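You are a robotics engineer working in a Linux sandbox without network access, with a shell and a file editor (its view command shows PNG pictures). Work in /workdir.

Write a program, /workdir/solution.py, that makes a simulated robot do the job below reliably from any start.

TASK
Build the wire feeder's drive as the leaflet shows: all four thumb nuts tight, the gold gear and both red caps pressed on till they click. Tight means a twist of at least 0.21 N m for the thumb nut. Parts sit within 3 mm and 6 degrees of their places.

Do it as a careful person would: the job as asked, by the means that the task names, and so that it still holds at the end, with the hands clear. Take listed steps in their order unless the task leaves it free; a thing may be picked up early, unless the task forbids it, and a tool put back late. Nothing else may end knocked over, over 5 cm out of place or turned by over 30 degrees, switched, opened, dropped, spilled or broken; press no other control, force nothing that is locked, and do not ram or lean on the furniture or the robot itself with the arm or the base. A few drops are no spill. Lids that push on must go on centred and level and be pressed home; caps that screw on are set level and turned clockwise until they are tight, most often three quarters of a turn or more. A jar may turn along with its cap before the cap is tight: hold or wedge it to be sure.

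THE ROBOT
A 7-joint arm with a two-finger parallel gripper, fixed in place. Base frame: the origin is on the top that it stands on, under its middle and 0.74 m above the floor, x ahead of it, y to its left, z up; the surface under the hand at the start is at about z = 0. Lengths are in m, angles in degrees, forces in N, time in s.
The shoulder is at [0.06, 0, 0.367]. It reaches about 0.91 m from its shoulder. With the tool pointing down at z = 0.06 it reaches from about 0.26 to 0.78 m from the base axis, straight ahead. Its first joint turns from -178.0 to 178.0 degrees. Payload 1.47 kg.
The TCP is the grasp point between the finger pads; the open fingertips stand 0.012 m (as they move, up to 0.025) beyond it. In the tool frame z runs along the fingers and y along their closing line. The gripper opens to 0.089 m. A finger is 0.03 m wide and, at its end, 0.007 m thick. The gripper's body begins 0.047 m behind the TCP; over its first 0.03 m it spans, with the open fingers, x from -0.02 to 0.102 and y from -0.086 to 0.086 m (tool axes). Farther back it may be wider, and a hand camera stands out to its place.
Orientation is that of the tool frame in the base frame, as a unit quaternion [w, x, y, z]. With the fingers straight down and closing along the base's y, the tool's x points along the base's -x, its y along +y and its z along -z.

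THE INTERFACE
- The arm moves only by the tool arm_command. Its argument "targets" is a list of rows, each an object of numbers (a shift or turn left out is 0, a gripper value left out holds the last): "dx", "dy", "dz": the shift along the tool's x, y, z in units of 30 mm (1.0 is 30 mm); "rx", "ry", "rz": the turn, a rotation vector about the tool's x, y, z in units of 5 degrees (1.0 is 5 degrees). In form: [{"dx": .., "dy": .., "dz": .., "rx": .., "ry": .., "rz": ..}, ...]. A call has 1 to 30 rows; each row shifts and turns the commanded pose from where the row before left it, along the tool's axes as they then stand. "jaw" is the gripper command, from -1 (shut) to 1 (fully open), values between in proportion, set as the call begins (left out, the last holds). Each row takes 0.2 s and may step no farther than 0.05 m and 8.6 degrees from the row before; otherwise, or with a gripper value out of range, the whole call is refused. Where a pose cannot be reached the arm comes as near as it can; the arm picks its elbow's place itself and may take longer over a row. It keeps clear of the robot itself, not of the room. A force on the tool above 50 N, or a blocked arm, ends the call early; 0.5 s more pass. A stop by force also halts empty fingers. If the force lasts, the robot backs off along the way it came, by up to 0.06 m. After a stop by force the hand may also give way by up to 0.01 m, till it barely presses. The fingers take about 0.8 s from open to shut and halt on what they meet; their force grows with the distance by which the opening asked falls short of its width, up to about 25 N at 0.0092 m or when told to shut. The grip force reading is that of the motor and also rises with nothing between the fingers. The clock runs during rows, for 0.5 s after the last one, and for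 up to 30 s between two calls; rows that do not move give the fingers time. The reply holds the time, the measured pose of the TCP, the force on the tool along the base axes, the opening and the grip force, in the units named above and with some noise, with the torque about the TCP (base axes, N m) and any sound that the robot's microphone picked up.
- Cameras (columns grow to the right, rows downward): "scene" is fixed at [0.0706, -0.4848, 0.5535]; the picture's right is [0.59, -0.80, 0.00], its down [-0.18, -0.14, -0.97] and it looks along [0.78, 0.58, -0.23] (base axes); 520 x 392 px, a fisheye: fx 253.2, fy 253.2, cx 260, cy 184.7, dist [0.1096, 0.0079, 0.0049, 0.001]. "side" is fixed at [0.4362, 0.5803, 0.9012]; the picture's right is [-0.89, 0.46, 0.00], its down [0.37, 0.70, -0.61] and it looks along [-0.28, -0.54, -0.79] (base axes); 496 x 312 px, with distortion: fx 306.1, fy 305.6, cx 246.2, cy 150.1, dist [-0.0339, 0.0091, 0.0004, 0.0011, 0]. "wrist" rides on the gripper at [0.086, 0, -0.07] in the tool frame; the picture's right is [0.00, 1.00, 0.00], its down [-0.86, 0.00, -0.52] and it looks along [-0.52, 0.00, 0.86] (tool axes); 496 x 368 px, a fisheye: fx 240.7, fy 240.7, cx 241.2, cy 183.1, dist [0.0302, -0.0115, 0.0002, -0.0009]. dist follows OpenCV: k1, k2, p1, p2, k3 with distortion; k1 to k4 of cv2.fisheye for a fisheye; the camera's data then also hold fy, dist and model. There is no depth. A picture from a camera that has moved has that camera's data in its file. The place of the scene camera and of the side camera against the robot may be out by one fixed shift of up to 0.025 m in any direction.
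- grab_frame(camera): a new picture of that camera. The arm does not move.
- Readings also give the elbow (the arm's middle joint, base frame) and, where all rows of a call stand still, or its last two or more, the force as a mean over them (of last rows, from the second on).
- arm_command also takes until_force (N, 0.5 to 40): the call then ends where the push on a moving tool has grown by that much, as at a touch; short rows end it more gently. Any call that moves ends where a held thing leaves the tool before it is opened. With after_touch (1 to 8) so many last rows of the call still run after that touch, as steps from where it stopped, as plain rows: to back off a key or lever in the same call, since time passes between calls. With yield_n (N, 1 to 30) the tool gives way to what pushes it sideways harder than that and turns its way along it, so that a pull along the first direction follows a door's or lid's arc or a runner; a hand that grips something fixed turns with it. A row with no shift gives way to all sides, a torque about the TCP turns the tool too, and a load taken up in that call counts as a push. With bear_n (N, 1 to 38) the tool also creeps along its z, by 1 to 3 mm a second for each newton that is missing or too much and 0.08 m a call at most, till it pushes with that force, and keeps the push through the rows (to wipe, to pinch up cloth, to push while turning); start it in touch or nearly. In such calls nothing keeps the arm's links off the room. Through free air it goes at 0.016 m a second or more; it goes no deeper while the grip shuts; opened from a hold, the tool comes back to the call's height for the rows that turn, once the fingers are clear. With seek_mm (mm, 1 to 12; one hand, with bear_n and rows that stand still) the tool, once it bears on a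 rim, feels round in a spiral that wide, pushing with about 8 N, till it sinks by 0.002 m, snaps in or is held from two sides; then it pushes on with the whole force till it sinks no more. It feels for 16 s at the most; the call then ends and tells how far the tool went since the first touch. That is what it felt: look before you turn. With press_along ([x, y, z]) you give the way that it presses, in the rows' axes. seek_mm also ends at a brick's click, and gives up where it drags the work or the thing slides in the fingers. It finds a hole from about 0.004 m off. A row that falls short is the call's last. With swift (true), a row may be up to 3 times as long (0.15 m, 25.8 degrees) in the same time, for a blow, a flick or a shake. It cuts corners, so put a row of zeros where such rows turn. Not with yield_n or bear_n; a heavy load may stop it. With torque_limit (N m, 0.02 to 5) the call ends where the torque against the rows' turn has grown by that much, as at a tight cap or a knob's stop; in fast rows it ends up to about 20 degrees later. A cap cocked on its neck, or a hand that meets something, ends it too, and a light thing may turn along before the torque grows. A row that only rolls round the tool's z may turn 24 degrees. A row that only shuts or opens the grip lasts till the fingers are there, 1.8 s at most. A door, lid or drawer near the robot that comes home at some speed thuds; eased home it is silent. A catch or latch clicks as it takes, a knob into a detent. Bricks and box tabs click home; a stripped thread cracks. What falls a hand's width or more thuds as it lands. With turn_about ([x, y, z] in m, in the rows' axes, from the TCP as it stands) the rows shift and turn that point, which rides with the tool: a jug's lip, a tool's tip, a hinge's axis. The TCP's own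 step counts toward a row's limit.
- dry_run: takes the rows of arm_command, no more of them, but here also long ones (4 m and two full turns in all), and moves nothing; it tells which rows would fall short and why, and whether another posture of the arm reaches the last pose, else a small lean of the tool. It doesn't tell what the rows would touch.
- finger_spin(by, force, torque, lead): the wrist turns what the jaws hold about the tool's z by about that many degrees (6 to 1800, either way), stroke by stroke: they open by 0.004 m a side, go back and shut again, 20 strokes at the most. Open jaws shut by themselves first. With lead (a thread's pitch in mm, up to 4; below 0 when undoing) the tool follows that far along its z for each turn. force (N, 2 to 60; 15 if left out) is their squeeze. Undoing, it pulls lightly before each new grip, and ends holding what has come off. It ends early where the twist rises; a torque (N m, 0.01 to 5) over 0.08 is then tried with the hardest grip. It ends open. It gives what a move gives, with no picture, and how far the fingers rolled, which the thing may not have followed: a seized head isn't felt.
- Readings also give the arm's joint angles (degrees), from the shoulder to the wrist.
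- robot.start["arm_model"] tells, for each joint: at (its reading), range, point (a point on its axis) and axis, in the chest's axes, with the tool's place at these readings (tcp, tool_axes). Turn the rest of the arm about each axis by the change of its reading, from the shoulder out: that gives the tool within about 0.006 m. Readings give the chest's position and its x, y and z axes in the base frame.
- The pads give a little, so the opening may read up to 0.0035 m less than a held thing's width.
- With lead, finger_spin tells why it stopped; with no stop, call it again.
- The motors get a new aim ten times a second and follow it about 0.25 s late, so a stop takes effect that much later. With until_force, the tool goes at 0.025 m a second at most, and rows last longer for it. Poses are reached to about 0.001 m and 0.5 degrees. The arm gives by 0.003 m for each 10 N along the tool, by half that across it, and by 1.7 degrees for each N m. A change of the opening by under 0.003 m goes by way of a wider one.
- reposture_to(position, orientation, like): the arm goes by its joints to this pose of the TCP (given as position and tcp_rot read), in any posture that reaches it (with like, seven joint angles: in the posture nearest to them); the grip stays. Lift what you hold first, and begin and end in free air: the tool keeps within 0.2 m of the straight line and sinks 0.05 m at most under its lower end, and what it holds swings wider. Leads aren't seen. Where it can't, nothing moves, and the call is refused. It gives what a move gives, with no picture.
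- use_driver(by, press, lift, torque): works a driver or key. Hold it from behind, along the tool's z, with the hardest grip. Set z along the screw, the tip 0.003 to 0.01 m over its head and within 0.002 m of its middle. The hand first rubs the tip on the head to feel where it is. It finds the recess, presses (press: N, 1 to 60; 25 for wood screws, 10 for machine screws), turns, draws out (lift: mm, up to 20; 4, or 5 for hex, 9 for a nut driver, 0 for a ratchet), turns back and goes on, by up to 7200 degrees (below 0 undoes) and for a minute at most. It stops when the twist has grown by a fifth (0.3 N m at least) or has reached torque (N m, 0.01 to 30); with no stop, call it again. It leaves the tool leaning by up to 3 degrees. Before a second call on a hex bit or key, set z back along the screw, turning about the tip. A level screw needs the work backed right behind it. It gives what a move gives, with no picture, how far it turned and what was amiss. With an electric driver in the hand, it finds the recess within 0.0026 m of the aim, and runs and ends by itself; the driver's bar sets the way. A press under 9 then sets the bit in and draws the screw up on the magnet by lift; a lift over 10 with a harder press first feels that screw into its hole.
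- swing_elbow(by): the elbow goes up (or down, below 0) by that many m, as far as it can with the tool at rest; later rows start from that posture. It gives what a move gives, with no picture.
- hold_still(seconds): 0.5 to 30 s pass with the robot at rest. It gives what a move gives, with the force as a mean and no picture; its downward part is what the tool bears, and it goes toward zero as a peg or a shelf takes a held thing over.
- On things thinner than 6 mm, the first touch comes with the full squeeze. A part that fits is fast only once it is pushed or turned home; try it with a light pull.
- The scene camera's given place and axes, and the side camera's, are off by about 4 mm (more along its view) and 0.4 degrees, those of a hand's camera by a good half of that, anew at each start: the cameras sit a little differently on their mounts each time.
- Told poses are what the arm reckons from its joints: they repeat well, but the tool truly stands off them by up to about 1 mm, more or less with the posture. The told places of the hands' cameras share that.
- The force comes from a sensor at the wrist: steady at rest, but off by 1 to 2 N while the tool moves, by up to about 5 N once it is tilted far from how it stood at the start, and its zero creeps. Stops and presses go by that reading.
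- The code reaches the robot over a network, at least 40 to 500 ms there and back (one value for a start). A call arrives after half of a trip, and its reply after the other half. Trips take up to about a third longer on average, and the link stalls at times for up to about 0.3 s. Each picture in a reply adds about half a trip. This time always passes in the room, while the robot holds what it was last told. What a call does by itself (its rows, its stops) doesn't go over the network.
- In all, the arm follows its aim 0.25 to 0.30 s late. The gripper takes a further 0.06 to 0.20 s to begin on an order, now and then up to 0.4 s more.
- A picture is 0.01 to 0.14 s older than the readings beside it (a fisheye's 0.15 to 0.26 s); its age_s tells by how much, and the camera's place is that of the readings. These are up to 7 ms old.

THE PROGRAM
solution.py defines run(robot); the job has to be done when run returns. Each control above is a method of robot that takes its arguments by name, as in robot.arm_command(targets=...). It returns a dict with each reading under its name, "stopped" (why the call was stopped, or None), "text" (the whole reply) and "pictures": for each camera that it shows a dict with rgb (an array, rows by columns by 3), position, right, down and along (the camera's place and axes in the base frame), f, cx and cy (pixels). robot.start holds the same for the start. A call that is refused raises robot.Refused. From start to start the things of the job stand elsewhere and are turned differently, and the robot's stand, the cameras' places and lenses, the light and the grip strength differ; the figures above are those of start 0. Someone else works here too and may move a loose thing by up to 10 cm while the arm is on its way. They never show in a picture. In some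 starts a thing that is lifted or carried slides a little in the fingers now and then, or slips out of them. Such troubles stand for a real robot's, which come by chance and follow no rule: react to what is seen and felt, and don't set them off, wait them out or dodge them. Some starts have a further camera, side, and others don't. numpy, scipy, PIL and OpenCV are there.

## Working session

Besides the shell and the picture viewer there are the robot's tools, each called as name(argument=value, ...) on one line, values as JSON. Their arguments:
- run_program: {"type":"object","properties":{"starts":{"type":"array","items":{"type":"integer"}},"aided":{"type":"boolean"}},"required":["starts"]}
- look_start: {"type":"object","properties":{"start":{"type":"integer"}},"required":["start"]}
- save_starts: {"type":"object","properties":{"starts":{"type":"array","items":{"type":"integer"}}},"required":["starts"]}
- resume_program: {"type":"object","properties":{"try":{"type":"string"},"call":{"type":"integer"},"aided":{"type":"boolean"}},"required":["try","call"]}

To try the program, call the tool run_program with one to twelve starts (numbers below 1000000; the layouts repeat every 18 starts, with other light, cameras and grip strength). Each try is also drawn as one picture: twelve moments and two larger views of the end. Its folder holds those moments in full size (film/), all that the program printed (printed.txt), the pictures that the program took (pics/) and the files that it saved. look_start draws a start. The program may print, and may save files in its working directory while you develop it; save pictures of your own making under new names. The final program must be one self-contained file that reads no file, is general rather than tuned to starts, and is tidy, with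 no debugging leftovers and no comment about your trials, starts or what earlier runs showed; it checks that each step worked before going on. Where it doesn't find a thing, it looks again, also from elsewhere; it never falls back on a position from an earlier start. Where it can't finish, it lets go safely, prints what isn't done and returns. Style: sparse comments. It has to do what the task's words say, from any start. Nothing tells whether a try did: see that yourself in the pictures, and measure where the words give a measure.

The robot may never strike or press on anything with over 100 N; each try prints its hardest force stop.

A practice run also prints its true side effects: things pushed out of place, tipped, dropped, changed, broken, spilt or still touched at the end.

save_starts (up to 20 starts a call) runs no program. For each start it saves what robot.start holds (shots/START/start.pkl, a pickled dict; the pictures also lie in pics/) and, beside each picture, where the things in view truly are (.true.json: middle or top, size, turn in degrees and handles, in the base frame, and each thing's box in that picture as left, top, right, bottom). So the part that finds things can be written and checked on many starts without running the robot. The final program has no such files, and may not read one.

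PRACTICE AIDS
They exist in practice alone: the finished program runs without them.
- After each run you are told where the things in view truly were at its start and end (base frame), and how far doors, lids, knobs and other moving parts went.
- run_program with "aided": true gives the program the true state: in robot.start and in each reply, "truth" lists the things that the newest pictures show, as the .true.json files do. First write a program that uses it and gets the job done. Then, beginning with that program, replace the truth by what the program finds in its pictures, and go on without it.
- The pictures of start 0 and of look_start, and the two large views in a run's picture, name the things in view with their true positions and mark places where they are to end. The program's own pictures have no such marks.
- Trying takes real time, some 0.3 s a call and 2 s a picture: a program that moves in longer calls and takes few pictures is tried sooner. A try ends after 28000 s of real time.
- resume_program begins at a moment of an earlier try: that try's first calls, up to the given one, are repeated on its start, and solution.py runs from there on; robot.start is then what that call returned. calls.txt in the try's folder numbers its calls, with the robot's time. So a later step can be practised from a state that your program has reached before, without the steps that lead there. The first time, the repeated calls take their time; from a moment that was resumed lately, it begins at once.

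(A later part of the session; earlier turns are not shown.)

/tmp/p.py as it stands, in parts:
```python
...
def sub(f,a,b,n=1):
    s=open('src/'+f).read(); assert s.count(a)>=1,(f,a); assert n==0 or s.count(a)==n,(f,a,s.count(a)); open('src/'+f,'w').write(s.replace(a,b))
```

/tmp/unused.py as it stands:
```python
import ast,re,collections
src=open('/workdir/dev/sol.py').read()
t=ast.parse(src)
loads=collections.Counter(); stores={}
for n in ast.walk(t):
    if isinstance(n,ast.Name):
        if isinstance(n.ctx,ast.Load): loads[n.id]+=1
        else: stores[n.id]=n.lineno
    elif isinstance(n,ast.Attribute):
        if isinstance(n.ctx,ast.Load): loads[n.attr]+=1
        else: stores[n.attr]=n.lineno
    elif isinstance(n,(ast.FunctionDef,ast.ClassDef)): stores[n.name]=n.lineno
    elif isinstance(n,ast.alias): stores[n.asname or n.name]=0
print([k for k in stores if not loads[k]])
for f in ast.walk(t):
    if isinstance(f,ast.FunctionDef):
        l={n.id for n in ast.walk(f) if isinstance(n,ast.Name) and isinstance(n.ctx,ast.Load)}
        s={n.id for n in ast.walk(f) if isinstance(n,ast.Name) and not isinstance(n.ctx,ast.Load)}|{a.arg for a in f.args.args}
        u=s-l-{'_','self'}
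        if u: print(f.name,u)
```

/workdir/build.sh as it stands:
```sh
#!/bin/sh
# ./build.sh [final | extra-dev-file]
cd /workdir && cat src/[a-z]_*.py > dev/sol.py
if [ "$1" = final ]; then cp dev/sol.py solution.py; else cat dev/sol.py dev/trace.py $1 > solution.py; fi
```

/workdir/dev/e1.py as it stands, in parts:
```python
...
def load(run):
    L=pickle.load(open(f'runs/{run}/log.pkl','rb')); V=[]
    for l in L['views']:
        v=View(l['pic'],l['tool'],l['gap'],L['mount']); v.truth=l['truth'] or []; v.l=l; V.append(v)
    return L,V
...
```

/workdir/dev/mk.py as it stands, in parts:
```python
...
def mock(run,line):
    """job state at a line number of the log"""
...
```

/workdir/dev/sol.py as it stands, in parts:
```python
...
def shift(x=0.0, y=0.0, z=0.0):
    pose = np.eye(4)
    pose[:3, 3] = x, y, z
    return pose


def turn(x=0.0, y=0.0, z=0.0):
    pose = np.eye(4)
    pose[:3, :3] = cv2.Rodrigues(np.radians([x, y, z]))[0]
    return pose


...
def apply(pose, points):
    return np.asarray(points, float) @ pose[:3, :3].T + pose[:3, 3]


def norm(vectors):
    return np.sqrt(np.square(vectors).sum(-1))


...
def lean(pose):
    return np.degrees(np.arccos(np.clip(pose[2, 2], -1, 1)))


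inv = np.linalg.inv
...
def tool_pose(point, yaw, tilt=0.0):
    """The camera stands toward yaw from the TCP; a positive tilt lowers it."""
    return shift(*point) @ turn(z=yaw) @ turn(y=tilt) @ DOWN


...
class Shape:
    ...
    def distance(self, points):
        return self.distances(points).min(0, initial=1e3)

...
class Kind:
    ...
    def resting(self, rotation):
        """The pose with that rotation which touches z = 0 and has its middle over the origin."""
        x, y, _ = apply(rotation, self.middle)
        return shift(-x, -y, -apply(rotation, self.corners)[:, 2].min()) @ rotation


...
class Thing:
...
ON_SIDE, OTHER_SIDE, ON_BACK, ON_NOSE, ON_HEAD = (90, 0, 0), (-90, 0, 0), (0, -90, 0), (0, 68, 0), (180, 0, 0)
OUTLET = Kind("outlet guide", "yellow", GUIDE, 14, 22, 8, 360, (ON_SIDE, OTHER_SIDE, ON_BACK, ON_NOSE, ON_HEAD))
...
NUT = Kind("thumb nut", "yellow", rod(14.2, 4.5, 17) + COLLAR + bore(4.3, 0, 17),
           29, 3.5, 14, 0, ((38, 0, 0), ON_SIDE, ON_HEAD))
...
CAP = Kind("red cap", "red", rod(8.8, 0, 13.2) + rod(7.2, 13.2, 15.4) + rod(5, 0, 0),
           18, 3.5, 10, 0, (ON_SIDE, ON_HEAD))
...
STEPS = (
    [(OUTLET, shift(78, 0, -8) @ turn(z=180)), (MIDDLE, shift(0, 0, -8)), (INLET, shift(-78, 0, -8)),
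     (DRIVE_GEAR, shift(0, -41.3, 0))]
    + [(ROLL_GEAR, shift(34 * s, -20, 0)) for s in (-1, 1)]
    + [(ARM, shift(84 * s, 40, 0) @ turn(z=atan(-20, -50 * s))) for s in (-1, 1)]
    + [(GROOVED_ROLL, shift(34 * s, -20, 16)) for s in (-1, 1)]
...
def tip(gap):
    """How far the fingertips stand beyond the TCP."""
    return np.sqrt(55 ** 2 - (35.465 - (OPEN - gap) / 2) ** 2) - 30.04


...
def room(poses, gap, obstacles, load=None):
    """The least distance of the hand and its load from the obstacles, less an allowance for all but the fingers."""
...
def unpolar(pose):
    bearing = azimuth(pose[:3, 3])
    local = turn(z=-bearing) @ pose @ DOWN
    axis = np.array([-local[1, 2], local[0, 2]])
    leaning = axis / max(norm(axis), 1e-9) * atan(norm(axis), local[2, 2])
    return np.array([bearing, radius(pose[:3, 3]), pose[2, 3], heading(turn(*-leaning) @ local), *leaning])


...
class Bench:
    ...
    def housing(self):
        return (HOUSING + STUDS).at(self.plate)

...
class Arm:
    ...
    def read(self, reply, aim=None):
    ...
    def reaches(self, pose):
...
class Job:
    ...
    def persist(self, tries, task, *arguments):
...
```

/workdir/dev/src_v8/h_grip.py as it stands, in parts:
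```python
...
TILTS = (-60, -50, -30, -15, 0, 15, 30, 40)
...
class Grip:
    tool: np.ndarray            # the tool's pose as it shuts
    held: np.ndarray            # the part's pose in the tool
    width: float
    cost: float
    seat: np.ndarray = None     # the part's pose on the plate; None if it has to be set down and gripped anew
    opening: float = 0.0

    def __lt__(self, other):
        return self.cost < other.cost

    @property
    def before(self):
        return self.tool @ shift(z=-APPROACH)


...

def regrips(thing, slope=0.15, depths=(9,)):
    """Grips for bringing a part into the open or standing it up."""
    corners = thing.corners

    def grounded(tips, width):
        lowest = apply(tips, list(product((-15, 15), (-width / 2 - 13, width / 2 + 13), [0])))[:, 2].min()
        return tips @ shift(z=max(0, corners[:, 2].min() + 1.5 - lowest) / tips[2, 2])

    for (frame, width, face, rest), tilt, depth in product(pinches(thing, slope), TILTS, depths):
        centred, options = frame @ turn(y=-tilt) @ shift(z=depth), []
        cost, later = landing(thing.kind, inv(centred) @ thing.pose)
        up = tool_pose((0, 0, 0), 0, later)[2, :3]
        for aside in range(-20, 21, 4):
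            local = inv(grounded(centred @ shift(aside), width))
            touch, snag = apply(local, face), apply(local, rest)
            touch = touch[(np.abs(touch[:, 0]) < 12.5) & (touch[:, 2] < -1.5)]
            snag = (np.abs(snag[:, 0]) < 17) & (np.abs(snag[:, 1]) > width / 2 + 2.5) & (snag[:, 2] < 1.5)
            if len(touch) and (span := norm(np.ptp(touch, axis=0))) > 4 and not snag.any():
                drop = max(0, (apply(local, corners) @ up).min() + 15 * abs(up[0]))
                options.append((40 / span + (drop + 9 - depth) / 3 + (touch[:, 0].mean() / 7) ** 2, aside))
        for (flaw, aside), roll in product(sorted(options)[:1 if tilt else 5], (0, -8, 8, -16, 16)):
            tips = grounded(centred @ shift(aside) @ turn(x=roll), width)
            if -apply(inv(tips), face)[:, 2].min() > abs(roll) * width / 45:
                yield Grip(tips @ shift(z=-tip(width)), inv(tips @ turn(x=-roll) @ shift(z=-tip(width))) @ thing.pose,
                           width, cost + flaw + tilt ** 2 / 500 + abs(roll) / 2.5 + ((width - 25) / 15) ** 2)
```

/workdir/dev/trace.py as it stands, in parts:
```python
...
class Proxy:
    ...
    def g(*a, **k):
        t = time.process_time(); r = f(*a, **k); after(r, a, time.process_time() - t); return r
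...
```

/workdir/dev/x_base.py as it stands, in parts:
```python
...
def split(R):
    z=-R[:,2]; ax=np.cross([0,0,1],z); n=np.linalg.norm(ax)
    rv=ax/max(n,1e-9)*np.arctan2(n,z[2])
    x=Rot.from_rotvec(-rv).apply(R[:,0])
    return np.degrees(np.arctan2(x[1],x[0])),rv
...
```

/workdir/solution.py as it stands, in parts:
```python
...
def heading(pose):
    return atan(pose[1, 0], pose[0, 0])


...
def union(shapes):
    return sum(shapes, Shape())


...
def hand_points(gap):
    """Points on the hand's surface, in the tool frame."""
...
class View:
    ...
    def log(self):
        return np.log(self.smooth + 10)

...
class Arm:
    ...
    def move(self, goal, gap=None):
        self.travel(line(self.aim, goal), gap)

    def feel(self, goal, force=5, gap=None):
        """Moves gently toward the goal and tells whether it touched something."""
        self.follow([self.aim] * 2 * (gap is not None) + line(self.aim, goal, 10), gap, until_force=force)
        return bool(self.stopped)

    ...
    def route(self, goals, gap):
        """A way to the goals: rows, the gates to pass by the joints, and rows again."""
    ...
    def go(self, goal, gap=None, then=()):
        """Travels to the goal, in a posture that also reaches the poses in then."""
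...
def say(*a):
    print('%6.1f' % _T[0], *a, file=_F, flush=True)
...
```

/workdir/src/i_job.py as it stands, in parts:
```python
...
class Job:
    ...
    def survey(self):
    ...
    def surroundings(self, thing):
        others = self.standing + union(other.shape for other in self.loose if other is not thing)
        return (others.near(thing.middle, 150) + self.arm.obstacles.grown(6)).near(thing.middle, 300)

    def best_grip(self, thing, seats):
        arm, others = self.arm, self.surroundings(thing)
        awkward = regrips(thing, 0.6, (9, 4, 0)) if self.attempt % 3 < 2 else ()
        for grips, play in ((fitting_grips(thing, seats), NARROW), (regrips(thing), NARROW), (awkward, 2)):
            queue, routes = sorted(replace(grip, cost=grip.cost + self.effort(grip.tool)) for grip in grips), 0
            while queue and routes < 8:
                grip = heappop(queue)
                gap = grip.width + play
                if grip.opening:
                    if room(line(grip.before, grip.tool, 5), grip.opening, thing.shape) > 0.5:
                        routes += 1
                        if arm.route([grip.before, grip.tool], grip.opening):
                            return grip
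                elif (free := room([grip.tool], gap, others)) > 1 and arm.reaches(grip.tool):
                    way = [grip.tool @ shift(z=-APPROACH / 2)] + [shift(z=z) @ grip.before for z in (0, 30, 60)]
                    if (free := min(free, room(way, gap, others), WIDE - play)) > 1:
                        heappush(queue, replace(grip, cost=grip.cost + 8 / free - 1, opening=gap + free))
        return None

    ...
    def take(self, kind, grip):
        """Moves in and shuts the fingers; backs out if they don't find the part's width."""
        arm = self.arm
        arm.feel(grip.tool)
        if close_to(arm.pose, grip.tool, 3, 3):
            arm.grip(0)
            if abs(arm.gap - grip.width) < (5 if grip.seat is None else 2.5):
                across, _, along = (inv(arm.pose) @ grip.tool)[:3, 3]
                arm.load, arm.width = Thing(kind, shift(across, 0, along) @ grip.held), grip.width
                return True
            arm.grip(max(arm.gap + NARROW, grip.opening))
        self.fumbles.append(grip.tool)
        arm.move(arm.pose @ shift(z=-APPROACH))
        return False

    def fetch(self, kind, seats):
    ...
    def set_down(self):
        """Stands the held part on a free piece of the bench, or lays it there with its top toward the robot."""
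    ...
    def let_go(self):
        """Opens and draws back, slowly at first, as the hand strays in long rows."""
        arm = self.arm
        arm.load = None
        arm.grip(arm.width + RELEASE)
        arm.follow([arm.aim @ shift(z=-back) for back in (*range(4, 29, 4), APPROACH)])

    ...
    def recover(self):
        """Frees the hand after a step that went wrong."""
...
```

```bash
cd /workdir && cat > /tmp/e6.py <<'EOF'
exec(open('/tmp/p.py').read())
sub('h_grip.py', '''def regrips(thing, slope=0.15, depths=(9,)):
    """Grips for bringing a part into the open or standing it up."""
    corners = thing.corners

    def grounded(tips, width):
        lowest = apply(tips, list(product((-15, 15), (-width / 2 - 13, width / 2 + 13), [0])))[:, 2].min()
        return tips @ shift(z=max(0, corners[:, 2].min() + 1.5 - lowest) / tips[2, 2])

''', '''def grounded(tips, width, corners):
    """Draws the fingertips back till they clear what the part lies on."""
    lowest = apply(tips, list(product((-15, 15), (-width / 2 - 13, width / 2 + 13), [0])))[:, 2].min()
    return tips @ shift(z=max(0, corners[:, 2].min() + 1.5 - lowest) / tips[2, 2])


def regrips(thing, slope=0.15, depths=(9,)):
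    """Grips for bringing a part into the open or standing it up."""
    corners = thing.corners
''')
sub('h_grip.py', "grounded(centred @ shift(aside), width))", "grounded(centred @ shift(aside), width, corners))")
sub('h_grip.py', "turn(x=roll), width)", "turn(x=roll), width, corners)")
open('src/h_grip.py','a').write('''

def snatches(thing):
    """Pinches from any side, at whatever sticks out of a part that is hemmed in."""
    corners = thing.corners
    for yaw, tilt, aside in product(range(0, 360, 10), TILTS + (-8, 8), range(-18, 19, 3)):
        tips = grounded(tool_pose(thing.middle, yaw, tilt) @ shift(aside, 0, 9), 0, corners)
        width = 2 * np.abs(apply(inv(tips), corners)[:, 1]).max()
        cover = min(15 - abs(aside), -apply(inv(tips), thing.middle)[2])
        if cover > -3.5 and width < 45:
            tool = tips @ shift(z=-tip(width))
            yield Grip(tool, inv(tool) @ thing.pose, width, width / 2 - 2 * cover)
''')
sub('i_job.py', "awkward = regrips(thing, 0.6, (9, 4, 0)) if self.attempt % 3 < 2 else ()", "awkward = (regrips(thing, 0.6, (9, 4, 0)), snatches(thing), ())[self.attempt % 3]")
EOF
python3 /tmp/e6.py && ./build.sh && cat > dev/z6.py <<'EOF'
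exec(open('/workdir/dev/mk.py').read())
for run,ln,k,p,yaw,rest in (('048_start48',1177,CAP,(187.1,388.3),123,ON_SIDE),('048_start50',1588,CAP,(314.5,-8.2),-3,ON_SIDE),('045_start23',2064,CAP,(185.7,478.6),176,ON_SIDE),('048_start36',1026,OUTLET,(84.1,-110.6),23,(0,0,0))):
    job,L,V,i=mock(run,ln); arm=job.arm; job.attempt=1
    real=Thing(k,shift(*p)@turn(z=yaw)@k.resting(turn(*rest))); o=job.surroundings(real)
    t=time.time(); g=job.best_grip(real,[])
    print(run,'%.1fs'%(time.time()-t),g and (g.width,g.opening,g.cost,unpolar(g.tool).round(),round(180-lean(g.tool)),apply(inv(g.tool@shift(z=tip(g.width))),real.middle)))
    if not g:
        G=list(snatches(real)); F=np.array([room([g.tool],g.width+2,o) for g in G]); print(len(G),np.sort(F)[-5:],sum(arm.reaches(g.tool) for g,f in zip(G,F) if f>1))
EOF
OPENBLAS_NUM_THREADS=1 python3 dev/z6.py; cat dev/after.py | cut -c1-200
```

```text
048_start48 5.4s (np.float64(23.148043135070907), np.float64(28.665437919517647), np.float64(12.759659782539597), array([ 74., 403.,  29., 106., -14.,  -4.]), 15, array([-12.  ,   0.  ,  -0.32]))
048_start50 6.7s None
3564 [-0.73 -0.14 -0.14  0.72  0.72] 0
045_start23 4.6s (np.float64(16.59020031189789), np.float64(21.40916509016066), np.float64(10.014104416234304), array([ 77., 491.,  29., 103., -15.,  -3.]), 15, array([-12.  ,   0.  ,  -0.32]))
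048_start36 1.8s (np.float64(38.60841052313768), np.float64(43.62660371251238), np.float64(24.25221226548304), array([-80., 140.,  30., -10.,   7.,  39.]), 40, array([-15.  ,   0.  ,   1.35]))
exec(open('/workdir/dev/tl.py').read())
import re
def after(run,name,n=3,nth=-1,step=1):
    L,V=loadrun(run); i0=int(re.findall('DROP %s view (\d+)'%name,open(f'runs/{run}/out.txt').read())[nth]); ims=[]
    for i in range(i0,min(i0+n*step,len(V)),step):
        v=V[i]; im=np.ascontiguousarray(v.rgb[...,::-1]); cv2.putText(im,f'{run[-3:]}/{i}',(4,16),0,.6,(0,255,255)); ims.append(im)
        print(run,i,[(np.round(np.array(t['centre'])*1000).tolist(), t.get('tilt')) for t in v.truth if name in t['name']])
    return ims
if __name__=='__main__': mont(after('041_start180','pressure arm',6,step=2),'/tmp/a.png',3)
```

```bash
cd /workdir && cat > /tmp/e7.py <<'EOF'
exec(open('/tmp/p.py').read())
sub('h_grip.py', "range(-18, 19, 3)", "range(-20, 21, 2)")
sub('h_grip.py', "cover > -3.5", "cover > -5.5")
EOF
python3 /tmp/e7.py && ./build.sh && OPENBLAS_NUM_THREADS=1 python3 dev/z6.py; tail -2 runs/048_start48/calls.txt; awk '$2>1722 && $2<1730' runs/048_start48/calls.txt; echo;  awk '$2>1808 && $2<1816' runs/048_start50/calls.txt; echo; awk '$2>192 && $2<198' runs/048_start36/calls.txt
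cat > dev/resume.py <<'EOF'


def DEV(job):
    job.persist(3, job.survey)
    T = [t for v in _VIEWS for t in v['truth'] or []]
    for kind, place in STEPS:
        goal = Thing(kind, job.bench.plate @ place)
        if any(norm(1000 * np.array(t['centre']) - goal.middle) < 5 and t['name'] == kind.name.replace('red', 'roll') for t in T) or kind is NUT and len(job.built) >= 10:
            job.built.append(goal)
        else:
            break
    job.loose = [t for t in job.loose if job.bench.housing.distance([t.middle])[0] > 0]
    job.fallen.add(kind)
    job.leads = [1000 * np.array(t['centre']) for t in T if t['name'] == kind.name.replace('red', 'roll') and t['centre'][2] < 0.03][:1]
    print('resume at', len(job.built), job.leads)
    print(job.persist(9, job.install, goal))
EOF
./build.sh dev/resume.py
```

```text
048_start48 8.4s (np.float64(23.148043135070907), np.float64(28.665437919517647), np.float64(12.759659782539597), array([ 74., 403.,  29., 106., -14.,  -4.]), 15, array([-12.  ,   0.  ,  -0.32]))
048_start50 11.7s (np.float64(23.32393633337381), np.float64(26.39663892601561), np.float64(27.83738111767912), array([  2., 269.,  31.,  48., -22.,  20.]), 30, array([-8.  ,  0.  ,  4.85]))
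045_start23 6.9s (np.float64(16.59020031189789), np.float64(23.453380175382144), np.float64(9.890632764635509), array([ 78., 490.,  29., 102., -15.,  -3.]), 15, array([-14.  ,   0.  ,   0.21]))
048_start36 2.7s (np.float64(38.60841052313768), np.float64(42.462452996664226), np.float64(24.239238546046337), array([-80., 139.,  30., -10.,   7.,  39.]), 40, array([-14.  ,   0.  ,   0.51]))
1142 2261.1 s hold_still
1143 2261.2 s grab_frame
826 1722.8 s arm_command
827 1724.0 s hold_still
828 1724.1 s grab_frame
829 1725.9 s arm_command
830 1727.0 s hold_still
831 1727.1 s grab_frame

885 1809.9 s arm_command
886 1811.0 s hold_still
887 1811.2 s grab_frame
888 1813.2 s arm_command
889 1814.3 s hold_still
890 1814.4 s grab_frame

100 195.7 s arm_command
101 196.9 s hold_still
102 197.1 s grab_frame
```

resume_program(try="048_start36", call=101, aided=true)

```text
start 36: the program ran to its end; ended at 781 s after 343 calls; force stops 0; side effects: none; picture: runs/049_start36/film.png
truly, at the start (base frame, m): inlet guide middle [0.357, -0.084, 0.02], turned -138.0 degrees; middle guide middle [0.067, 0.405, 0.02], turned -7.0 degrees; outlet guide middle [0.272, -0.227, 0.02], turned -57.0 degrees; roll gear middle [0.316, 0.267, 0.014], turned 176.0 degrees; grooved roll middle [0.326, 0.182, 0.006], turned 101.0 degrees; pressure arm middle [0.397, 0.245, 0.019], turned -121.0 degrees; pressure roll middle [0.386, 0.099, 0.006], turned 180.0 degrees; roll gear middle [0.297, -0.155, 0.014], turned 121.0 degrees; pressure arm middle [0.173, 0.183, 0.019], turned -142.0 degrees; pressure roll middle [0.279, -0.326, 0.006], turned 127.0 degrees; drive gear middle [0.231, 0.327, 0.012], turned 43.0 degrees; roll cap middle [0.246, 0.405, 0.008], turned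 -13.0 degrees; thumb nut middle [0.334, 0.353, 0.009], turned 176.0 degrees; thumb nut middle [0.056, 0.298, 0.009], turned 131.0 degrees; roll cap middle [0.172, -0.365, 0.008], turned -9.0 degrees; thumb nut middle [0.416, -0.402, 0.009], turned -86.0 degrees
truly, at the end (base frame, m): inlet guide middle [0.357, -0.084, 0.02], turned -138.0 degrees; middle guide middle [0.067, 0.405, 0.02], turned -7.0 degrees; outlet guide middle [0.09, -0.111, 0.02], turned -156.0 degrees; roll gear middle [0.316, 0.267, 0.014], turned 176.0 degrees; grooved roll middle [0.326, 0.182, 0.006], turned 101.0 degrees; pressure arm middle [0.397, 0.245, 0.019], turned -121.0 degrees; pressure roll middle [0.386, 0.099, 0.006], turned 180.0 degrees; roll gear middle [0.3, -0.155, 0.014], turned 119.0 degrees; grooved roll middle [0.116, -0.352, 0.006], turned 38.0 degrees; pressure arm middle [0.173, 0.183, 0.019], turned -142.0 degrees; pressure roll middle [0.279, -0.326, 0.006], turned 127.0 degrees; drive gear middle [0.231, 0.327, 0.012], turned 43.0 degrees; roll cap middle [0.246, 0.405, 0.008], turned -13.0 degrees; thumb nut middle [0.334, 0.353, 0.009], turned 176.0 degrees; thumb nut middle [0.056, 0.298, 0.009], turned 131.0 degrees; roll cap middle [0.172, -0.365, 0.008], turned -9.0 degrees
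resume at 0 [array([  84., -111.,   20.])]
Trying again: the outlet guide can't be gripped where it lies.
Trying again: the fingers didn't get the outlet guide.
Trying again: the outlet guide can't be gripped where it lies.
Trying again: the outlet guide can't be gripped where it lies.
Trying again: the outlet guide can't be gripped where it lies.
Trying again: the outlet guide can't be gripped where it lies.
Trying again: the outlet guide can't be gripped where it lies.
Trying again: the outlet guide can't be gripped where it lies.
Trying again: the outlet guide can't be gripped where it lies.
False
sim 780 s, real 420 s, 343 calls
```

resume_program(try="048_start48", call=830, aided=true)

```text
start 48: the program ran to its end; ended at 1720 s after 3 calls; force stops 0; side effects: none; picture: runs/050_start48/film.png
truly, at the start (base frame, m): inlet guide middle [0.081, 0.75, 0.02], turned -108.0 degrees; middle guide middle [0.352, 0.399, 0.02], turned 5.0 degrees; outlet guide middle [0.269, 0.057, 0.02], turned 143.0 degrees; roll gear middle [0.161, 0.498, 0.014], turned -94.0 degrees; grooved roll middle [0.116, 0.427, 0.006], turned 54.0 degrees; pressure arm middle [0.406, 0.506, 0.019], turned 4.0 degrees; pressure roll middle [0.167, 0.651, 0.006], turned 133.0 degrees; roll gear middle [0.379, -0.045, 0.014], turned -21.0 degrees; grooved roll middle [0.224, -0.13, 0.006], turned 158.0 degrees; pressure arm middle [0.446, 0.256, 0.019], turned -97.0 degrees; pressure roll middle [0.463, 0.039, 0.006], turned -121.0 degrees; drive gear middle [0.291, 0.171, 0.012], turned 169.0 degrees; roll cap middle [0.249, 0.637, 0.008], turned -9.0 degrees; thumb nut middle [0.306, 0.462, 0.009], turned -84.0 degrees; thumb nut middle [0.267,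 0.56, 0.009], turned -81.0 degrees; roll cap middle [0.453, -0.076, 0.008], turned 74.0 degrees
truly, at the end (base frame, m): 
Trying again: the arm fell short of its aim.
Trying again: the arm fell short of its aim.
Trying again: the arm fell short of its aim.
Traceback (most recent call last):
  File "solution.py", line 1928, in run
    DEV(job) if 'DEV' in globals() else job.build()
    ~~~^^^^^
  File "solution.py", line 1951, in DEV
    goal = Thing(kind, job.bench.plate @ place)
                       ^^^^^^^^^^^^^^^
AttributeError: 'NoneType' object has no attribute 'plate'

sim 1720 s, real 1 s, 3 calls
```

```bash
cd /workdir && head -8 runs/050_start48/out.txt | cut -c1-220; grep -n -B2 -A14 "grip.*slanted" runs/049_start36/out.txt | cut -c1-200 | head -40; grep -n "grip " runs/049_start36/out.txt | cut -c1-120
```

```text
1718.5 #1 arm 2 rz0 {'jaw': 1.0} [ 460.3 -481.3  341.8] F [0.0, 0.2, -1.6] Tz -0.01 gap 88.8/0.1 [-175, -60, 90, 85, 62, 81, 90]   SHORT
1718.5 TROUBLE the arm fell short of its aim
1719.4 #2 arm 2 rz0 {'jaw': 1.0} [ 461.5 -480.7  349.7] F [-0.3, 0.0, -1.5] Tz 0.0 gap 88.8/0.1 [-176, -59, 89, 84, 62, 82, 91]   SHORT
1719.4 TROUBLE the arm fell short of its aim
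1720.2 #3 arm 2 rz0 {'jaw': 1.0} [ 460.8 -480.   356.8] F [-0.2, 0.2, -1.4] Tz 0.01 gap 88.8/0.0 [-175, -59, 89, 84, 61, 82, 91]   SHORT
1720.2 TROUBLE the arm fell short of its aim
1720.2 Traceback (most recent call last):
  File "solution.py", line 1928, in run
116- 322.5 found 0.4s 
117-         thumb nut [  80.8 -119.6    8.5] yaw 0 lean 0 sc 0.53+0.02
118: 322.5 grip 2.2s outlet guide [  84.1 -111.2   19.8] yaw 25 lean 0 sc 0.57+0.01 ([-80.0, 140.0, 30.0, -10.0, 7.0, 39.0], 23.3, 'slanted')
119- 328.3 #74 arm 10 rz60 {'jaw': -0.03} [ 108.7 -277.6  204.6] F [0.5, -0.7, -0.2] Tz 0.0 gap 43.2/0.1 [-63, -27, -19, 164, -12, 43, 17]   
120- 329.5 #75 rep 0 rz0  [ 108.9 -277.   205.1] F [0.2, -0.1, 0.0] Tz 0.01 gap 43.2/0.1 [-80, -26, 0, 164, 0, 42, 8]   
121- 331.2 #76 rep 0 rz0  [ 192.7 -442.3  206.5] F [0.0, -0.6, -0.9] Tz 0.02 gap 43.2/0.0 [-100, 1, 32, 150, 38, 1, -29]   
122- 332.9 #77 rep 0 rz0  [ 168.2 -476.9  207.6] F [0.0, -0.7, -0.6] Tz 0.01 gap 43.2/0.1 [-120, 25, 64, 137, 80, -37, -67]   
123- 334.7 #78 rep 0 rz0  [ 117.9 -324.8  255. ] F [0.1, -0.3, -0.4] Tz 0.01 gap 43.2/0.0 [-146, 62, 102, 129, 119, -82, -108]   
124- 337.0 #79 arm 7 rz2  [  84.1 -168.6   67.6] F [-0.3, 0.8, 0.7] Tz -0.03 gap 43.2/0.1 [-139, 78, 64, 130, 123, -74, -116]   
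125- 339.7 #80 arm 5 rz0 {'until_force': 5} [  84.3 -137.4   29.7] F [-0.1, 1.1, 0.2] Tz -0.01 gap 43.2/0.1 [-138, 79, 57, 134, 118, -68, -113]   
126- 341.5 #81 arm 1 rz0 {'jaw': -1.0} [  84.3 -137.4   29.7] F [-0.2, 0.6, 0.5] Tz -0.03 gap 27.6/28.0 [-137, 79, 57, 134, 118, -68, -113]   
127- 342.6 #82 arm 1 rz0 {'jaw': -0.03} [  84.3 -137.4   29.7] F [-0.2, 0.9, 0.4] Tz -0.02 gap 42.5/0.1 [-137, 79, 57, 134, 118, -68, -113]   
128- 343.7 #83 arm 2 rz0  [  83.8 -169.1   68. ] F [-0.6, 0.9, 0.2] Tz -0.06 gap 42.7/0.0 [-139, 78, 63, 130, 124, -74, -116]   
129- 343.7 TROUBLE the fingers didn't get the outlet guide
130- 343.7 ===== step 0 outlet guide 0.4s [([-18.0, 207.0, 85.0, 108.0], -8.4)]
131- 346.6 #84 arm 9 rz38 {'jaw': 1.0} [ 120.  -275.4  189.9] F [-0.1, 0.3, -0.2] Tz 0.0 gap 88.3/0.0 [-150, 41, 93, 141, 128, -56, -72]   
132- 347.8 #86 pic 23
108: 312.5 grip 0.3s outlet guide [  84.1 -111.2   19.8] yaw 25 lean 0 sc 0.57+0.01 None
118: 322.5 grip 2.2s outlet guide [  84.1 -111.2   19.8] yaw 25 lean 0 sc 0.57+0.01 ([-80.0, 140.0, 30.0, -10.0, 7.0, 39
139: 352.5 grip 0.1s outlet guide [  89.2 -110.8   19.8] yaw 22 lean 0 sc 0.57+0.02 None
353: 523.8 grip 0.3s outlet guide [  88.9 -111.9   19.7] yaw 23 lean 0 sc 0.58+0.01 None
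371: 559.3 grip 0.3s outlet guide [  88.9 -111.9   19.7] yaw 23 lean 0 sc 0.58+0.01 None
381: 567.2 grip 0.1s outlet guide [  88.9 -111.9   19.7] yaw 23 lean 0 sc 0.58+0.01 None
593: 741.2 grip 0.3s outlet guide [  88.7 -112.    19.7] yaw 23 lean 0 sc 0.59+0.02 None
608: 768.1 grip 0.3s outlet guide [  88.7 -112.    19.7] yaw 23 lean 0 sc 0.59+0.02 None
618: 775.7 grip 0.1s outlet guide [  88.7 -112.    19.7] yaw 23 lean 0 sc 0.59+0.02 None
```

```bash
cd /workdir && cat > /tmp/e8.py <<'EOF'
exec(open('/tmp/p.py').read())
sub('h_grip.py', '''    opening: float = 0.0
''', '''    opening: float = 0.0
    tolerance: float = 2.5      # by how much the fingers may miss the width
''')
sub('h_grip.py', '''                yield Grip(tips @ shift(z=-tip(width)), inv(tips @ turn(x=-roll) @ shift(z=-tip(width))) @ thing.pose,
                           width, cost + flaw + tilt ** 2 / 500 + abs(roll) / 2.5 + ((width - 25) / 15) ** 2)
''', '''                total = cost + flaw + tilt ** 2 / 500 + abs(roll) / 2.5 + ((width - 25) / 15) ** 2
                yield Grip(tips @ shift(z=-tip(width)), inv(tips @ turn(x=-roll) @ shift(z=-tip(width))) @ thing.pose,
                           width, total, tolerance=5)
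''')
s=open('src/h_grip.py').read()
s=s[:s.index('def snatches')]+'''def snatches(thing):
    """Pinches from any side, at whatever sticks out of a part that is hemmed in."""
    corners = thing.corners
    for yaw, tilt, aside in product(range(0, 360, 10), TILTS + (-8, 8), range(-20, 21, 2)):
        tips = grounded(tool_pose(thing.middle, yaw, tilt) @ shift(aside, 0, 9), 0, corners)
        across = apply(inv(tips), corners)[:, 1]
        width, cover = np.ptp(across), min(15 - abs(aside), -apply(inv(tips), thing.middle)[2])
        if cover > -5.5 and width < 45:
            tool = tips @ shift(0, across.min() + width / 2, -tip(width))
            yield Grip(tool, inv(tool) @ thing.pose, width, width / 2 - 2 * cover, tolerance=0.45 * width)
'''
open('src/h_grip.py','w').write(s)
sub('i_job.py', "< (5 if grip.seat is None else 2.5):", "< grip.tolerance:")
sub('i_job.py', "shift(across, 0, along) @ grip.held), grip.width", "shift(across, 0, along) @ grip.held), arm.gap")
EOF
python3 /tmp/e8.py
cat > dev/rim.py <<'EOF'


def DEV(job):
    import builtins
    rng = np.random.default_rng(int(time.time() * 1000) % 2 ** 31)
    arm = job.arm; job.survey(); P = job.bench.plate; log = []
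    def quiet(text, *a, **k):
        if k: builtins.print(text, *a, **k)
        else: log.append(text.split()[-1][:5])
    globals()['print'] = quiet
    def get(kind):
        seats = job.seats(Thing(kind, P @ next(p for k, p in STEPS if k is kind)))
        grip = job.fetch(kind, seats)
        if grip.seat is None:
            log.append('snatch' if grip.tolerance != 5 else 'regrip')
            arm.move(shift(z=10) @ grip.before); job.set_down(); return False
        arm.move(shift(z=60) @ arm.aim)
        return True
    def tuck(kind):
        for _ in range(200):
            side = rng.integers(4); a = rng.uniform(-1, 1); inset = rng.uniform(0, 3)
            u, v, out = [(-105 + inset, 55 * a, 180), (105 - inset, 55 * a, 0), (85 * a, -72 + inset, -90), (85 * a, 62 - inset, 90)][side]
            p = apply(P, (u, v, -37)); yaw = heading(P) + out
            if kind is not CAP: p += 6 * turn(z=yaw)[:3, 0]
            others = job.standing + union(t.shape for t in job.loose)
            far = shift(*22 * turn(z=yaw)[:3, 0])
            lay = far @ tool_pose(p, yaw + 180 + rng.uniform(-45, 45), -58) @ shift(*-arm.load.middle)
            lay = shift(z=2 - apply(lay, hand_points(round(arm.gap)))[:, 2].min()) @ lay
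            push = tool_pose(p, yaw + 180, -25) @ shift(-15 - (8.5 if kind is CAP else 13), 0, -tip(0))
            push = shift(z=1 - apply(push, hand_points(0))[:, 2].min()) @ push
            if room([lay], 30, others) > 3 and room([push, far @ far @ push], 0, others) > 1 and others.distance([p])[0] > 8.5 and arm.route([shift(z=40) @ lay, lay], 30) and arm.reaches(push):
                arm.go(shift(z=40) @ lay, then=[lay]); arm.feel(lay); job.let_go()
                arm.go(shift(z=60) @ far @ far @ push, 0, then=[far @ far @ push, push]); arm.feel(far @ far @ push); arm.feel(push); arm.move(shift(z=60) @ far @ far @ push)
                job.fallen.add(kind); job.leads = [p]; say('TUCKED', kind.name, u, v); log.append('\n%s(%d,%d)' % (kind.name[-3:], u, v))
                return True
    def hide(kind):
        twin = next(t for t in job.loose if t.kind is kind and t.score > 0.5).middle
        look = job.look
        def look2(centre, reach):
            found = look(centre, reach)
            for t in job.loose:
                if t.kind is kind and norm(t.middle - twin) < 12: t.kind = replace(kind, colour='none')
            return found
        job.look = look2
        for t in job.loose:
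            if norm(t.middle - twin) < 12: t.kind = replace(kind, colour='none')
    try:
        for kind, n in ((CAP, 4), (NUT, 2)):
            job.persist(5, get, kind); hide(kind)
            for i in range(n):
                try: tuck(kind)
                except job.troubles as e: log.append('tuckfail'); job.recover()
                if not arm.load and not job.persist(9, get, kind):
                    log.append('FAILED'); break
            else:
                job.set_down()
    finally:
        globals()['print'] = builtins.print
        print(' '.join(log))
EOF
./build.sh dev/rim.py && python3 -m py_compile solution.py && OPENBLAS_NUM_THREADS=1 python3 dev/z6.py
```

```text
048_start48 6.1s (np.float64(21.949837258037803), np.float64(27.467942738768357), np.float64(12.160318971077974), array([ 74., 403.,  29., 106., -14.,  -4.]), 15, array([-12.  ,   0.6 ,  -0.32]))
048_start50 8.5s (np.float64(21.674389422277216), np.float64(25.310124672199574), np.float64(24.7963096747258), array([  3., 268.,  29.,  57., -13.,   8.]), 15, array([-20.  ,   0.5 ,   1.82]))
045_start23 5.7s (np.float64(16.478589953907317), np.float64(23.341993699189352), np.float64(9.834766124769576), array([ 78., 490.,  29., 102., -15.,  -3.]), 15, array([-14.  ,   0.06,   0.21]))
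048_start36 2.3s (np.float64(37.04548600918059), np.float64(40.964002562929764), np.float64(23.30953315816328), array([-80., 139.,  30., -10.,   7.,  39.]), 40, array([-14.  ,  -0.78,   0.51]))
```

run_program(starts=[2,5,6,12,13,14], aided=true)

```text
start 2: the program ran to its end; ended at 856 s after 418 calls; force stops 0; side effects: none; picture: runs/051_start2/film.png
truly, at the start (base frame, m): inlet guide middle [0.622, 0.155, 0.02], turned -63.0 degrees; middle guide middle [0.515, 0.135, 0.02], turned -131.0 degrees; outlet guide middle [0.313, -0.311, 0.02], turned 11.0 degrees; roll gear middle [0.531, 0.217, 0.014], turned 86.0 degrees; grooved roll middle [0.67, 0.354, 0.006], turned -25.0 degrees; pressure arm middle [0.356, -0.142, 0.019], turned 70.0 degrees; pressure roll middle [0.278, 0.163, 0.006], turned -50.0 degrees; roll gear middle [0.291, -0.39, 0.014], turned 14.0 degrees; grooved roll middle [0.425, -0.163, 0.006], turned -130.0 degrees; pressure arm middle [0.218, -0.122, 0.019], turned -161.0 degrees; pressure roll middle [-0.044, -0.22, 0.006], turned 86.0 degrees; drive gear middle [0.642, 0.254, 0.012], turned -77.0 degrees; roll cap middle [0.555, 0.07, 0.008], turned 163.0 degrees; thumb nut middle [0.515, 0.041, 0.009], turned -24.0 degrees; thumb nut middle [0.327, 0.222, 0.009], turned 62.0 degrees; roll cap middle [0.083, -0.226, 0.008], turned 36.0 degrees
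truly, at the end (base frame, m): inlet guide middle [0.622, 0.155, 0.02], turned -63.0 degrees; middle guide middle [0.515, 0.135, 0.02], turned -131.0 degrees; outlet guide middle [0.313, -0.311, 0.02], turned 11.0 degrees; roll gear middle [0.531, 0.217, 0.014], turned 86.0 degrees; grooved roll middle [0.67, 0.354, 0.006], turned -25.0 degrees; pressure arm middle [0.356, -0.142, 0.019], turned 69.0 degrees; pressure roll middle [0.278, 0.163, 0.006], turned -50.0 degrees; roll gear middle [0.291, -0.39, 0.014], turned 14.0 degrees; grooved roll middle [0.425, -0.163, 0.006], turned -130.0 degrees; pressure arm middle [0.218, -0.122, 0.019], turned -161.0 degrees; pressure roll middle [-0.044, -0.22, 0.006], turned 86.0 degrees; drive gear middle [0.642, 0.254, 0.012], turned -77.0 degrees; roll cap middle [0.401, 0.38, 0.008], turned -121.0 degrees; thumb nut middle [0.388, -0.364, 0.009], turned -122.0 degrees; thumb nut middle [0.327, 0.222, 0.009], turned 62.0 degrees; roll cap middle [0.083, -0.226, 0.008], turned 36.0 degrees

cap(-81,-69) regrip regrip tuckfail regrip regrip 
cap(-47,-69) regrip regrip 
cap(-30,-71) regrip regrip 
nut(104,54) regrip 
nut(-103,-30)
sim 856 s, real 514 s, 418 calls

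start 5: the program ran to its end; ended at 1553 s after 799 calls; force stops 0; side effects: none; picture: runs/051_start5/film.png
truly, at the start (base frame, m): inlet guide middle [-0.013, 0.65, 0.02], turned 115.0 degrees; middle guide middle [0.363, 0.505, 0.02], turned -160.0 degrees; outlet guide middle [0.364, 0.31, 0.02], turned 59.0 degrees; roll gear middle [0.093, 0.458, 0.014], turned 91.0 degrees; grooved roll middle [0.205, 0.668, 0.006], turned 66.0 degrees; pressure arm middle [0.403, 0.675, 0.019], turned -1.0 degrees; pressure roll middle [0.201, 0.741, 0.006], turned -97.0 degrees; roll gear middle [0.203, 0.094, 0.014], turned 46.0 degrees; grooved roll middle [0.243, -0.029, 0.006], turned 57.0 degrees; pressure arm middle [0.237, 0.252, 0.019], turned -122.0 degrees; pressure roll middle [0.34, 0.189, 0.006], turned -84.0 degrees; drive gear middle [0.422, 0.322, 0.012], turned 48.0 degrees; roll cap middle [0.177, 0.562, 0.008], turned -8.0 degrees; thumb nut middle [0.368, 0.56, 0.009], turned -85.0 degrees; thumb nut middle [0.315, 0.756, 0.009], turned 32.0 degrees; roll cap middle [0.475, 0.138, 0.008], turned -113.0 degrees
truly, at the end (base frame, m): inlet guide middle [-0.013, 0.65, 0.02], turned 115.0 degrees; middle guide middle [0.363, 0.505, 0.02], turned -160.0 degrees; outlet guide middle [0.365, 0.311, 0.02], turned 61.0 degrees; roll gear middle [0.093, 0.458, 0.014], turned 91.0 degrees; grooved roll middle [0.205, 0.668, 0.006], turned 66.0 degrees; pressure arm middle [0.403, 0.675, 0.019], turned -1.0 degrees; pressure roll middle [0.201, 0.741, 0.006], turned -97.0 degrees; roll gear middle [0.203, 0.094, 0.014], turned 46.0 degrees; grooved roll middle [0.243, -0.029, 0.006], turned 57.0 degrees; pressure arm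 middle [0.237, 0.252, 0.019], turned -122.0 degrees; pressure roll middle [0.34, 0.189, 0.006], turned -84.0 degrees; drive gear middle [0.422, 0.322, 0.012], turned 48.0 degrees; roll cap middle [0.287, 0.284, 0.008], turned 47.0 degrees; thumb nut middle [0.019, 0.538, 0.009], turned 110.0 degrees; thumb nut middle [0.02, 0.381, 0.009], turned -76.0 degrees; roll cap middle [0.475, 0.138, 0.008], turned -113.0 degrees

cap(103,50) cap. regrip 
cap(103,43) found found lies. lies. snatch finge regrip 
cap(102,32) found found lies. lies. snatch finge regrip regrip 
cap(103,34) found found lies. lies. snatch finge lies. lies. snatch finge lies. FAILED 
nut(-81,-70) regrip snatch 
nut(70,-69) regrip
sim 1553 s, real 906 s, 799 calls

start 6: the program ran to its end; ended at 1054 s after 660 calls; force stops 0; side effects: none; picture: runs/051_start6/film.png
truly, at the start (base frame, m): inlet guide middle [0.564, 0.089, 0.02], turned -48.0 degrees; middle guide middle [0.695, 0.291, 0.02], turned 140.0 degrees; outlet guide middle [0.149, -0.255, 0.02], turned 19.0 degrees; roll gear middle [0.508, 0.282, 0.014], turned -165.0 degrees; grooved roll middle [0.661, 0.349, 0.006], turned 107.0 degrees; pressure arm middle [0.732, 0.415, 0.019], turned -25.0 degrees; pressure roll middle [0.674, 0.143, 0.006], turned -21.0 degrees; roll gear middle [0.443, -0.017, 0.014], turned 2.0 degrees; grooved roll middle [0.553, 0.026, 0.006], turned 9.0 degrees; pressure arm middle [0.208, -0.074, 0.019], turned 16.0 degrees; pressure roll middle [0.347, -0.219, 0.006], turned -18.0 degrees; drive gear middle [0.575, 0.521, 0.012], turned -125.0 degrees; roll cap middle [0.358, 0.304, 0.008], turned 104.0 degrees; thumb nut middle [0.543, 0.232, 0.009], turned 146.0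 degrees; thumb nut middle [0.614, 0.213, 0.009], turned -132.0 degrees; roll cap middle [0.224, -0.164, 0.008], turned -140.0 degrees
truly, at the end (base frame, m): inlet guide middle [0.564, 0.089, 0.02], turned -48.0 degrees; middle guide middle [0.695, 0.291, 0.02], turned 140.0 degrees; outlet guide middle [0.149, -0.255, 0.02], turned 19.0 degrees; roll gear middle [0.508, 0.282, 0.014], turned -165.0 degrees; grooved roll middle [0.661, 0.349, 0.006], turned 107.0 degrees; pressure arm middle [0.732, 0.415, 0.019], turned -25.0 degrees; pressure roll middle [0.674, 0.143, 0.006], turned -21.0 degrees; roll gear middle [0.443, -0.017, 0.014], turned 2.0 degrees; grooved roll middle [0.553, 0.026, 0.006], turned 9.0 degrees; pressure arm middle [0.208, -0.074, 0.019], turned 16.0 degrees; pressure roll middle [0.347, -0.219, 0.006], turned -18.0 degrees; drive gear middle [0.575, 0.521, 0.012], turned -125.0 degrees; roll cap middle [0.442, 0.441, 0.008], turned 179.0 degrees; thumb nut middle [0.296, 0.114, 0.009], turned 51.0 degrees; thumb nut middle [0.614, 0.213, 0.009], turned -132.0 degrees; roll cap middle [0.224, -0.164, 0.008], turned -140.0 degrees

cap(-20,-71) lies. was. lies. lies. was. lies. lies. snatch 
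cap(-44,-71) aim. regrip regrip 
cap(-39,-70) lies. was. lies. lies. was. lies. lies. snatch 
cap(-40,-69) regrip 
nut(69,-70) 
nut(41,-71)
sim 1054 s, real 698 s, 660 calls

start 12: the program ran to its end; ended at 909 s after 449 calls; force stops 0; side effects: none; picture: runs/051_start12/film.png
truly, at the start (base frame, m): inlet guide middle [0.081, 0.75, 0.02], turned -108.0 degrees; middle guide middle [0.352, 0.399, 0.02], turned 5.0 degrees; outlet guide middle [0.269, 0.057, 0.02], turned 143.0 degrees; roll gear middle [0.161, 0.498, 0.014], turned -94.0 degrees; grooved roll middle [0.116, 0.427, 0.006], turned 54.0 degrees; pressure arm middle [0.406, 0.506, 0.019], turned 4.0 degrees; pressure roll middle [0.167, 0.651, 0.006], turned 133.0 degrees; roll gear middle [0.379, -0.045, 0.014], turned -21.0 degrees; grooved roll middle [0.224, -0.13, 0.006], turned 158.0 degrees; pressure arm middle [0.446, 0.256, 0.019], turned -97.0 degrees; pressure roll middle [0.463, 0.039, 0.006], turned -121.0 degrees; drive gear middle [0.291, 0.171, 0.012], turned 169.0 degrees; roll cap middle [0.249, 0.637, 0.008], turned -9.0 degrees; thumb nut middle [0.306, 0.462, 0.009], turned -84.0 degrees; thumb nut middle [0.267, 0.56, 0.009], turned -81.0 degrees; roll cap middle [0.453, -0.076, 0.008], turned 74.0 degrees
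truly, at the end (base frame, m): inlet guide middle [0.081, 0.75, 0.02], turned -108.0 degrees; middle guide middle [0.352, 0.399, 0.02], turned 5.0 degrees; outlet guide middle [0.269, 0.057, 0.02], turned 143.0 degrees; roll gear middle [0.161, 0.498, 0.014], turned -94.0 degrees; grooved roll middle [0.116, 0.427, 0.006], turned 54.0 degrees; pressure arm middle [0.406, 0.506, 0.019], turned 4.0 degrees; pressure roll middle [0.167, 0.651, 0.006], turned 133.0 degrees; roll gear middle [0.379, -0.045, 0.014], turned -21.0 degrees; grooved roll middle [0.224, -0.13, 0.006], turned 158.0 degrees; pressure arm middle [0.446, 0.256, 0.019], turned -98.0 degrees; pressure roll middle [0.463, 0.039, 0.006], turned -121.0 degrees; drive gear middle [0.291, 0.171, 0.012], turned 169.0 degrees; roll cap middle [0.02, 0.442, 0.008], turned 20.0 degrees; thumb nut middle [0.327, 0.281, 0.009], turned 1.0 degrees; thumb nut middle [0.267, 0.56, 0.009], turned -81.0 degrees; roll cap middle [0.453, -0.076, 0.008], turned 74.0 degrees

cap(61,59) regrip regrip regrip regrip 
cap(71,59) lies. snatch finge regrip regrip 
cap(70,59) lies. snatch 
cap(-51,-71) aim. snatch regrip 
nut(48,60) 
nut(-24,-71) nut. snatch
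sim 909 s, real 590 s, 449 calls

start 13: the program ran to its end; ended at 531 s after 323 calls; force stops 0; side effects: none; picture: runs/051_start13/film.png
truly, at the start (base frame, m): inlet guide middle [0.509, 0.018, 0.02], turned 41.0 degrees; middle guide middle [0.565, -0.036, 0.02], turned 54.0 degrees; outlet guide middle [0.217, -0.155, 0.02], turned 32.0 degrees; roll gear middle [0.648, 0.324, 0.014], turned -122.0 degrees; grooved roll middle [0.402, 0.167, 0.006], turned -124.0 degrees; pressure arm middle [0.425, 0.311, 0.019], turned 142.0 degrees; pressure roll middle [0.577, 0.056, 0.006], turned -98.0 degrees; roll gear middle [0.335, -0.222, 0.014], turned 43.0 degrees; grooved roll middle [0.015, -0.325, 0.006], turned 159.0 degrees; pressure arm middle [0.288, -0.41, 0.019], turned 135.0 degrees; pressure roll middle [0.39, -0.16, 0.006], turned 151.0 degrees; drive gear middle [0.584, 0.226, 0.012], turned 87.0 degrees; roll cap middle [0.441, -0.069, 0.008], turned 79.0 degrees; thumb nut middle [0.52, 0.131, 0.009], turned 98.0 degrees; thumb nut middle [0.497, -0.08, 0.009], turned 88.0 degrees; roll cap middle [0.274, -0.257, 0.008], turned -156.0 degrees
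truly, at the end (base frame, m): inlet guide middle [0.509, 0.018, 0.02], turned 41.0 degrees; middle guide middle [0.565, -0.036, 0.02], turned 54.0 degrees; outlet guide middle [0.217, -0.155, 0.02], turned 32.0 degrees; roll gear middle [0.648, 0.324, 0.014], turned -122.0 degrees; grooved roll middle [0.402, 0.167, 0.006], turned -124.0 degrees; pressure arm middle [0.425, 0.311, 0.019], turned 142.0 degrees; pressure roll middle [0.577, 0.056, 0.006], turned -98.0 degrees; roll gear middle [0.335, -0.222, 0.014], turned 43.0 degrees; grooved roll middle [0.015, -0.325, 0.006], turned 159.0 degrees; pressure arm middle [0.288, -0.41, 0.019], turned 135.0 degrees; pressure roll middle [0.39, -0.16, 0.006], turned 151.0 degrees; drive gear middle [0.584, 0.226, 0.012], turned 87.0 degrees; roll cap middle [0.393, 0.052, 0.009], turned -45.0 degrees; thumb nut middle [0.387, 0.075, 0.009], turned -124.0 degrees; thumb nut middle [0.281, -0.132, 0.009], turned 180.0 degrees; roll cap middle [0.274, -0.257, 0.008], turned -156.0 degrees

cap(-103,-21) found found found found found found found found found FAILED 
nut(104,44) 
nut(-103,-22)
sim 531 s, real 382 s, 323 calls

start 14: the program ran to its end; ended at 979 s after 547 calls; force stops 0; side effects: none; picture: runs/051_start14/film.png
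truly, at the start (base frame, m): inlet guide middle [0.429, 0.0, 0.02], turned 103.0 degrees; middle guide middle [0.503, 0.024, 0.02], turned -20.0 degrees; outlet guide middle [0.205, -0.282, 0.02], turned 88.0 degrees; roll gear middle [0.381, 0.044, 0.014], turned -137.0 degrees; grooved roll middle [0.496, 0.133, 0.006], turned -153.0 degrees; pressure arm middle [0.534, 0.233, 0.019], turned 125.0 degrees; pressure roll middle [0.188, 0.143, 0.006], turned -54.0 degrees; roll gear middle [0.079, -0.358, 0.014], turned -130.0 degrees; grooved roll middle [0.257, -0.464, 0.006], turned 138.0 degrees; pressure arm middle [0.398, -0.113, 0.019], turned 105.0 degrees; pressure roll middle [-0.011, -0.291, 0.006], turned 144.0 degrees; drive gear middle [0.338, -0.301, 0.012], turned -133.0 degrees; roll cap middle [0.393, -0.241, 0.008], turned 22.0 degrees; thumb nut middle [0.472, -0.094, 0.009], turned -76.0 degrees; thumb nut middle [0.472, 0.067, 0.009], turned -54.0 degrees; roll cap middle [0.036, -0.452, 0.008], turned -21.0 degrees
truly, at the end (base frame, m): inlet guide middle [0.429, 0.0, 0.02], turned 103.0 degrees; middle guide middle [0.503, 0.024, 0.02], turned -20.0 degrees; outlet guide middle [0.205, -0.282, 0.02], turned 88.0 degrees; roll gear middle [0.381, 0.044, 0.014], turned -137.0 degrees; grooved roll middle [0.496, 0.133, 0.006], turned -153.0 degrees; pressure arm middle [0.534, 0.233, 0.019], turned 125.0 degrees; pressure roll middle [0.188, 0.143, 0.006], turned -54.0 degrees; roll gear middle [0.079, -0.358, 0.014], turned -130.0 degrees; grooved roll middle [0.257, -0.464, 0.006], turned 138.0 degrees; pressure arm middle [0.398, -0.113, 0.019], turned 105.0 degrees; pressure roll middle [-0.011, -0.291, 0.006], turned 144.0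 degrees; drive gear middle [0.338, -0.301, 0.012], turned -133.0 degrees; roll cap middle [0.206, -0.184, 0.009], turned -45.0 degrees; thumb nut middle [0.274, -0.186, 0.009], turned 80.0 degrees; thumb nut middle [0.58, 0.08, 0.009], turned -6.0 degrees; roll cap middle [0.036, -0.452, 0.008], turned -21.0 degrees

cap(102,-23) lies. snatch finge was. regrip 
cap(104,-25) regrip regrip 
cap(70,61) lies. snatch finge regrip finge regrip regrip 
cap(104,29) lies. cap. lies. lies. was. lies. lies. was. lies. FAILED 
nut(68,59) 
nut(83,61)
sim 979 s, real 654 s, 547 calls
```

```bash
cd /workdir && ./build.sh final && cp -r src dev/src_v9 && python3 -m py_compile solution.py && python3 /tmp/unused.py && awk 'length>120{print FILENAME": "FNR}' solution.py; wc solution.py; grep -n "open(\|pickle\|truth" solution.py; grep -c "#" solution.py
```

```text
['run', '__init__', '__add__', '__lt__', '_']
 1874 11005 90891 solution.py
33
```

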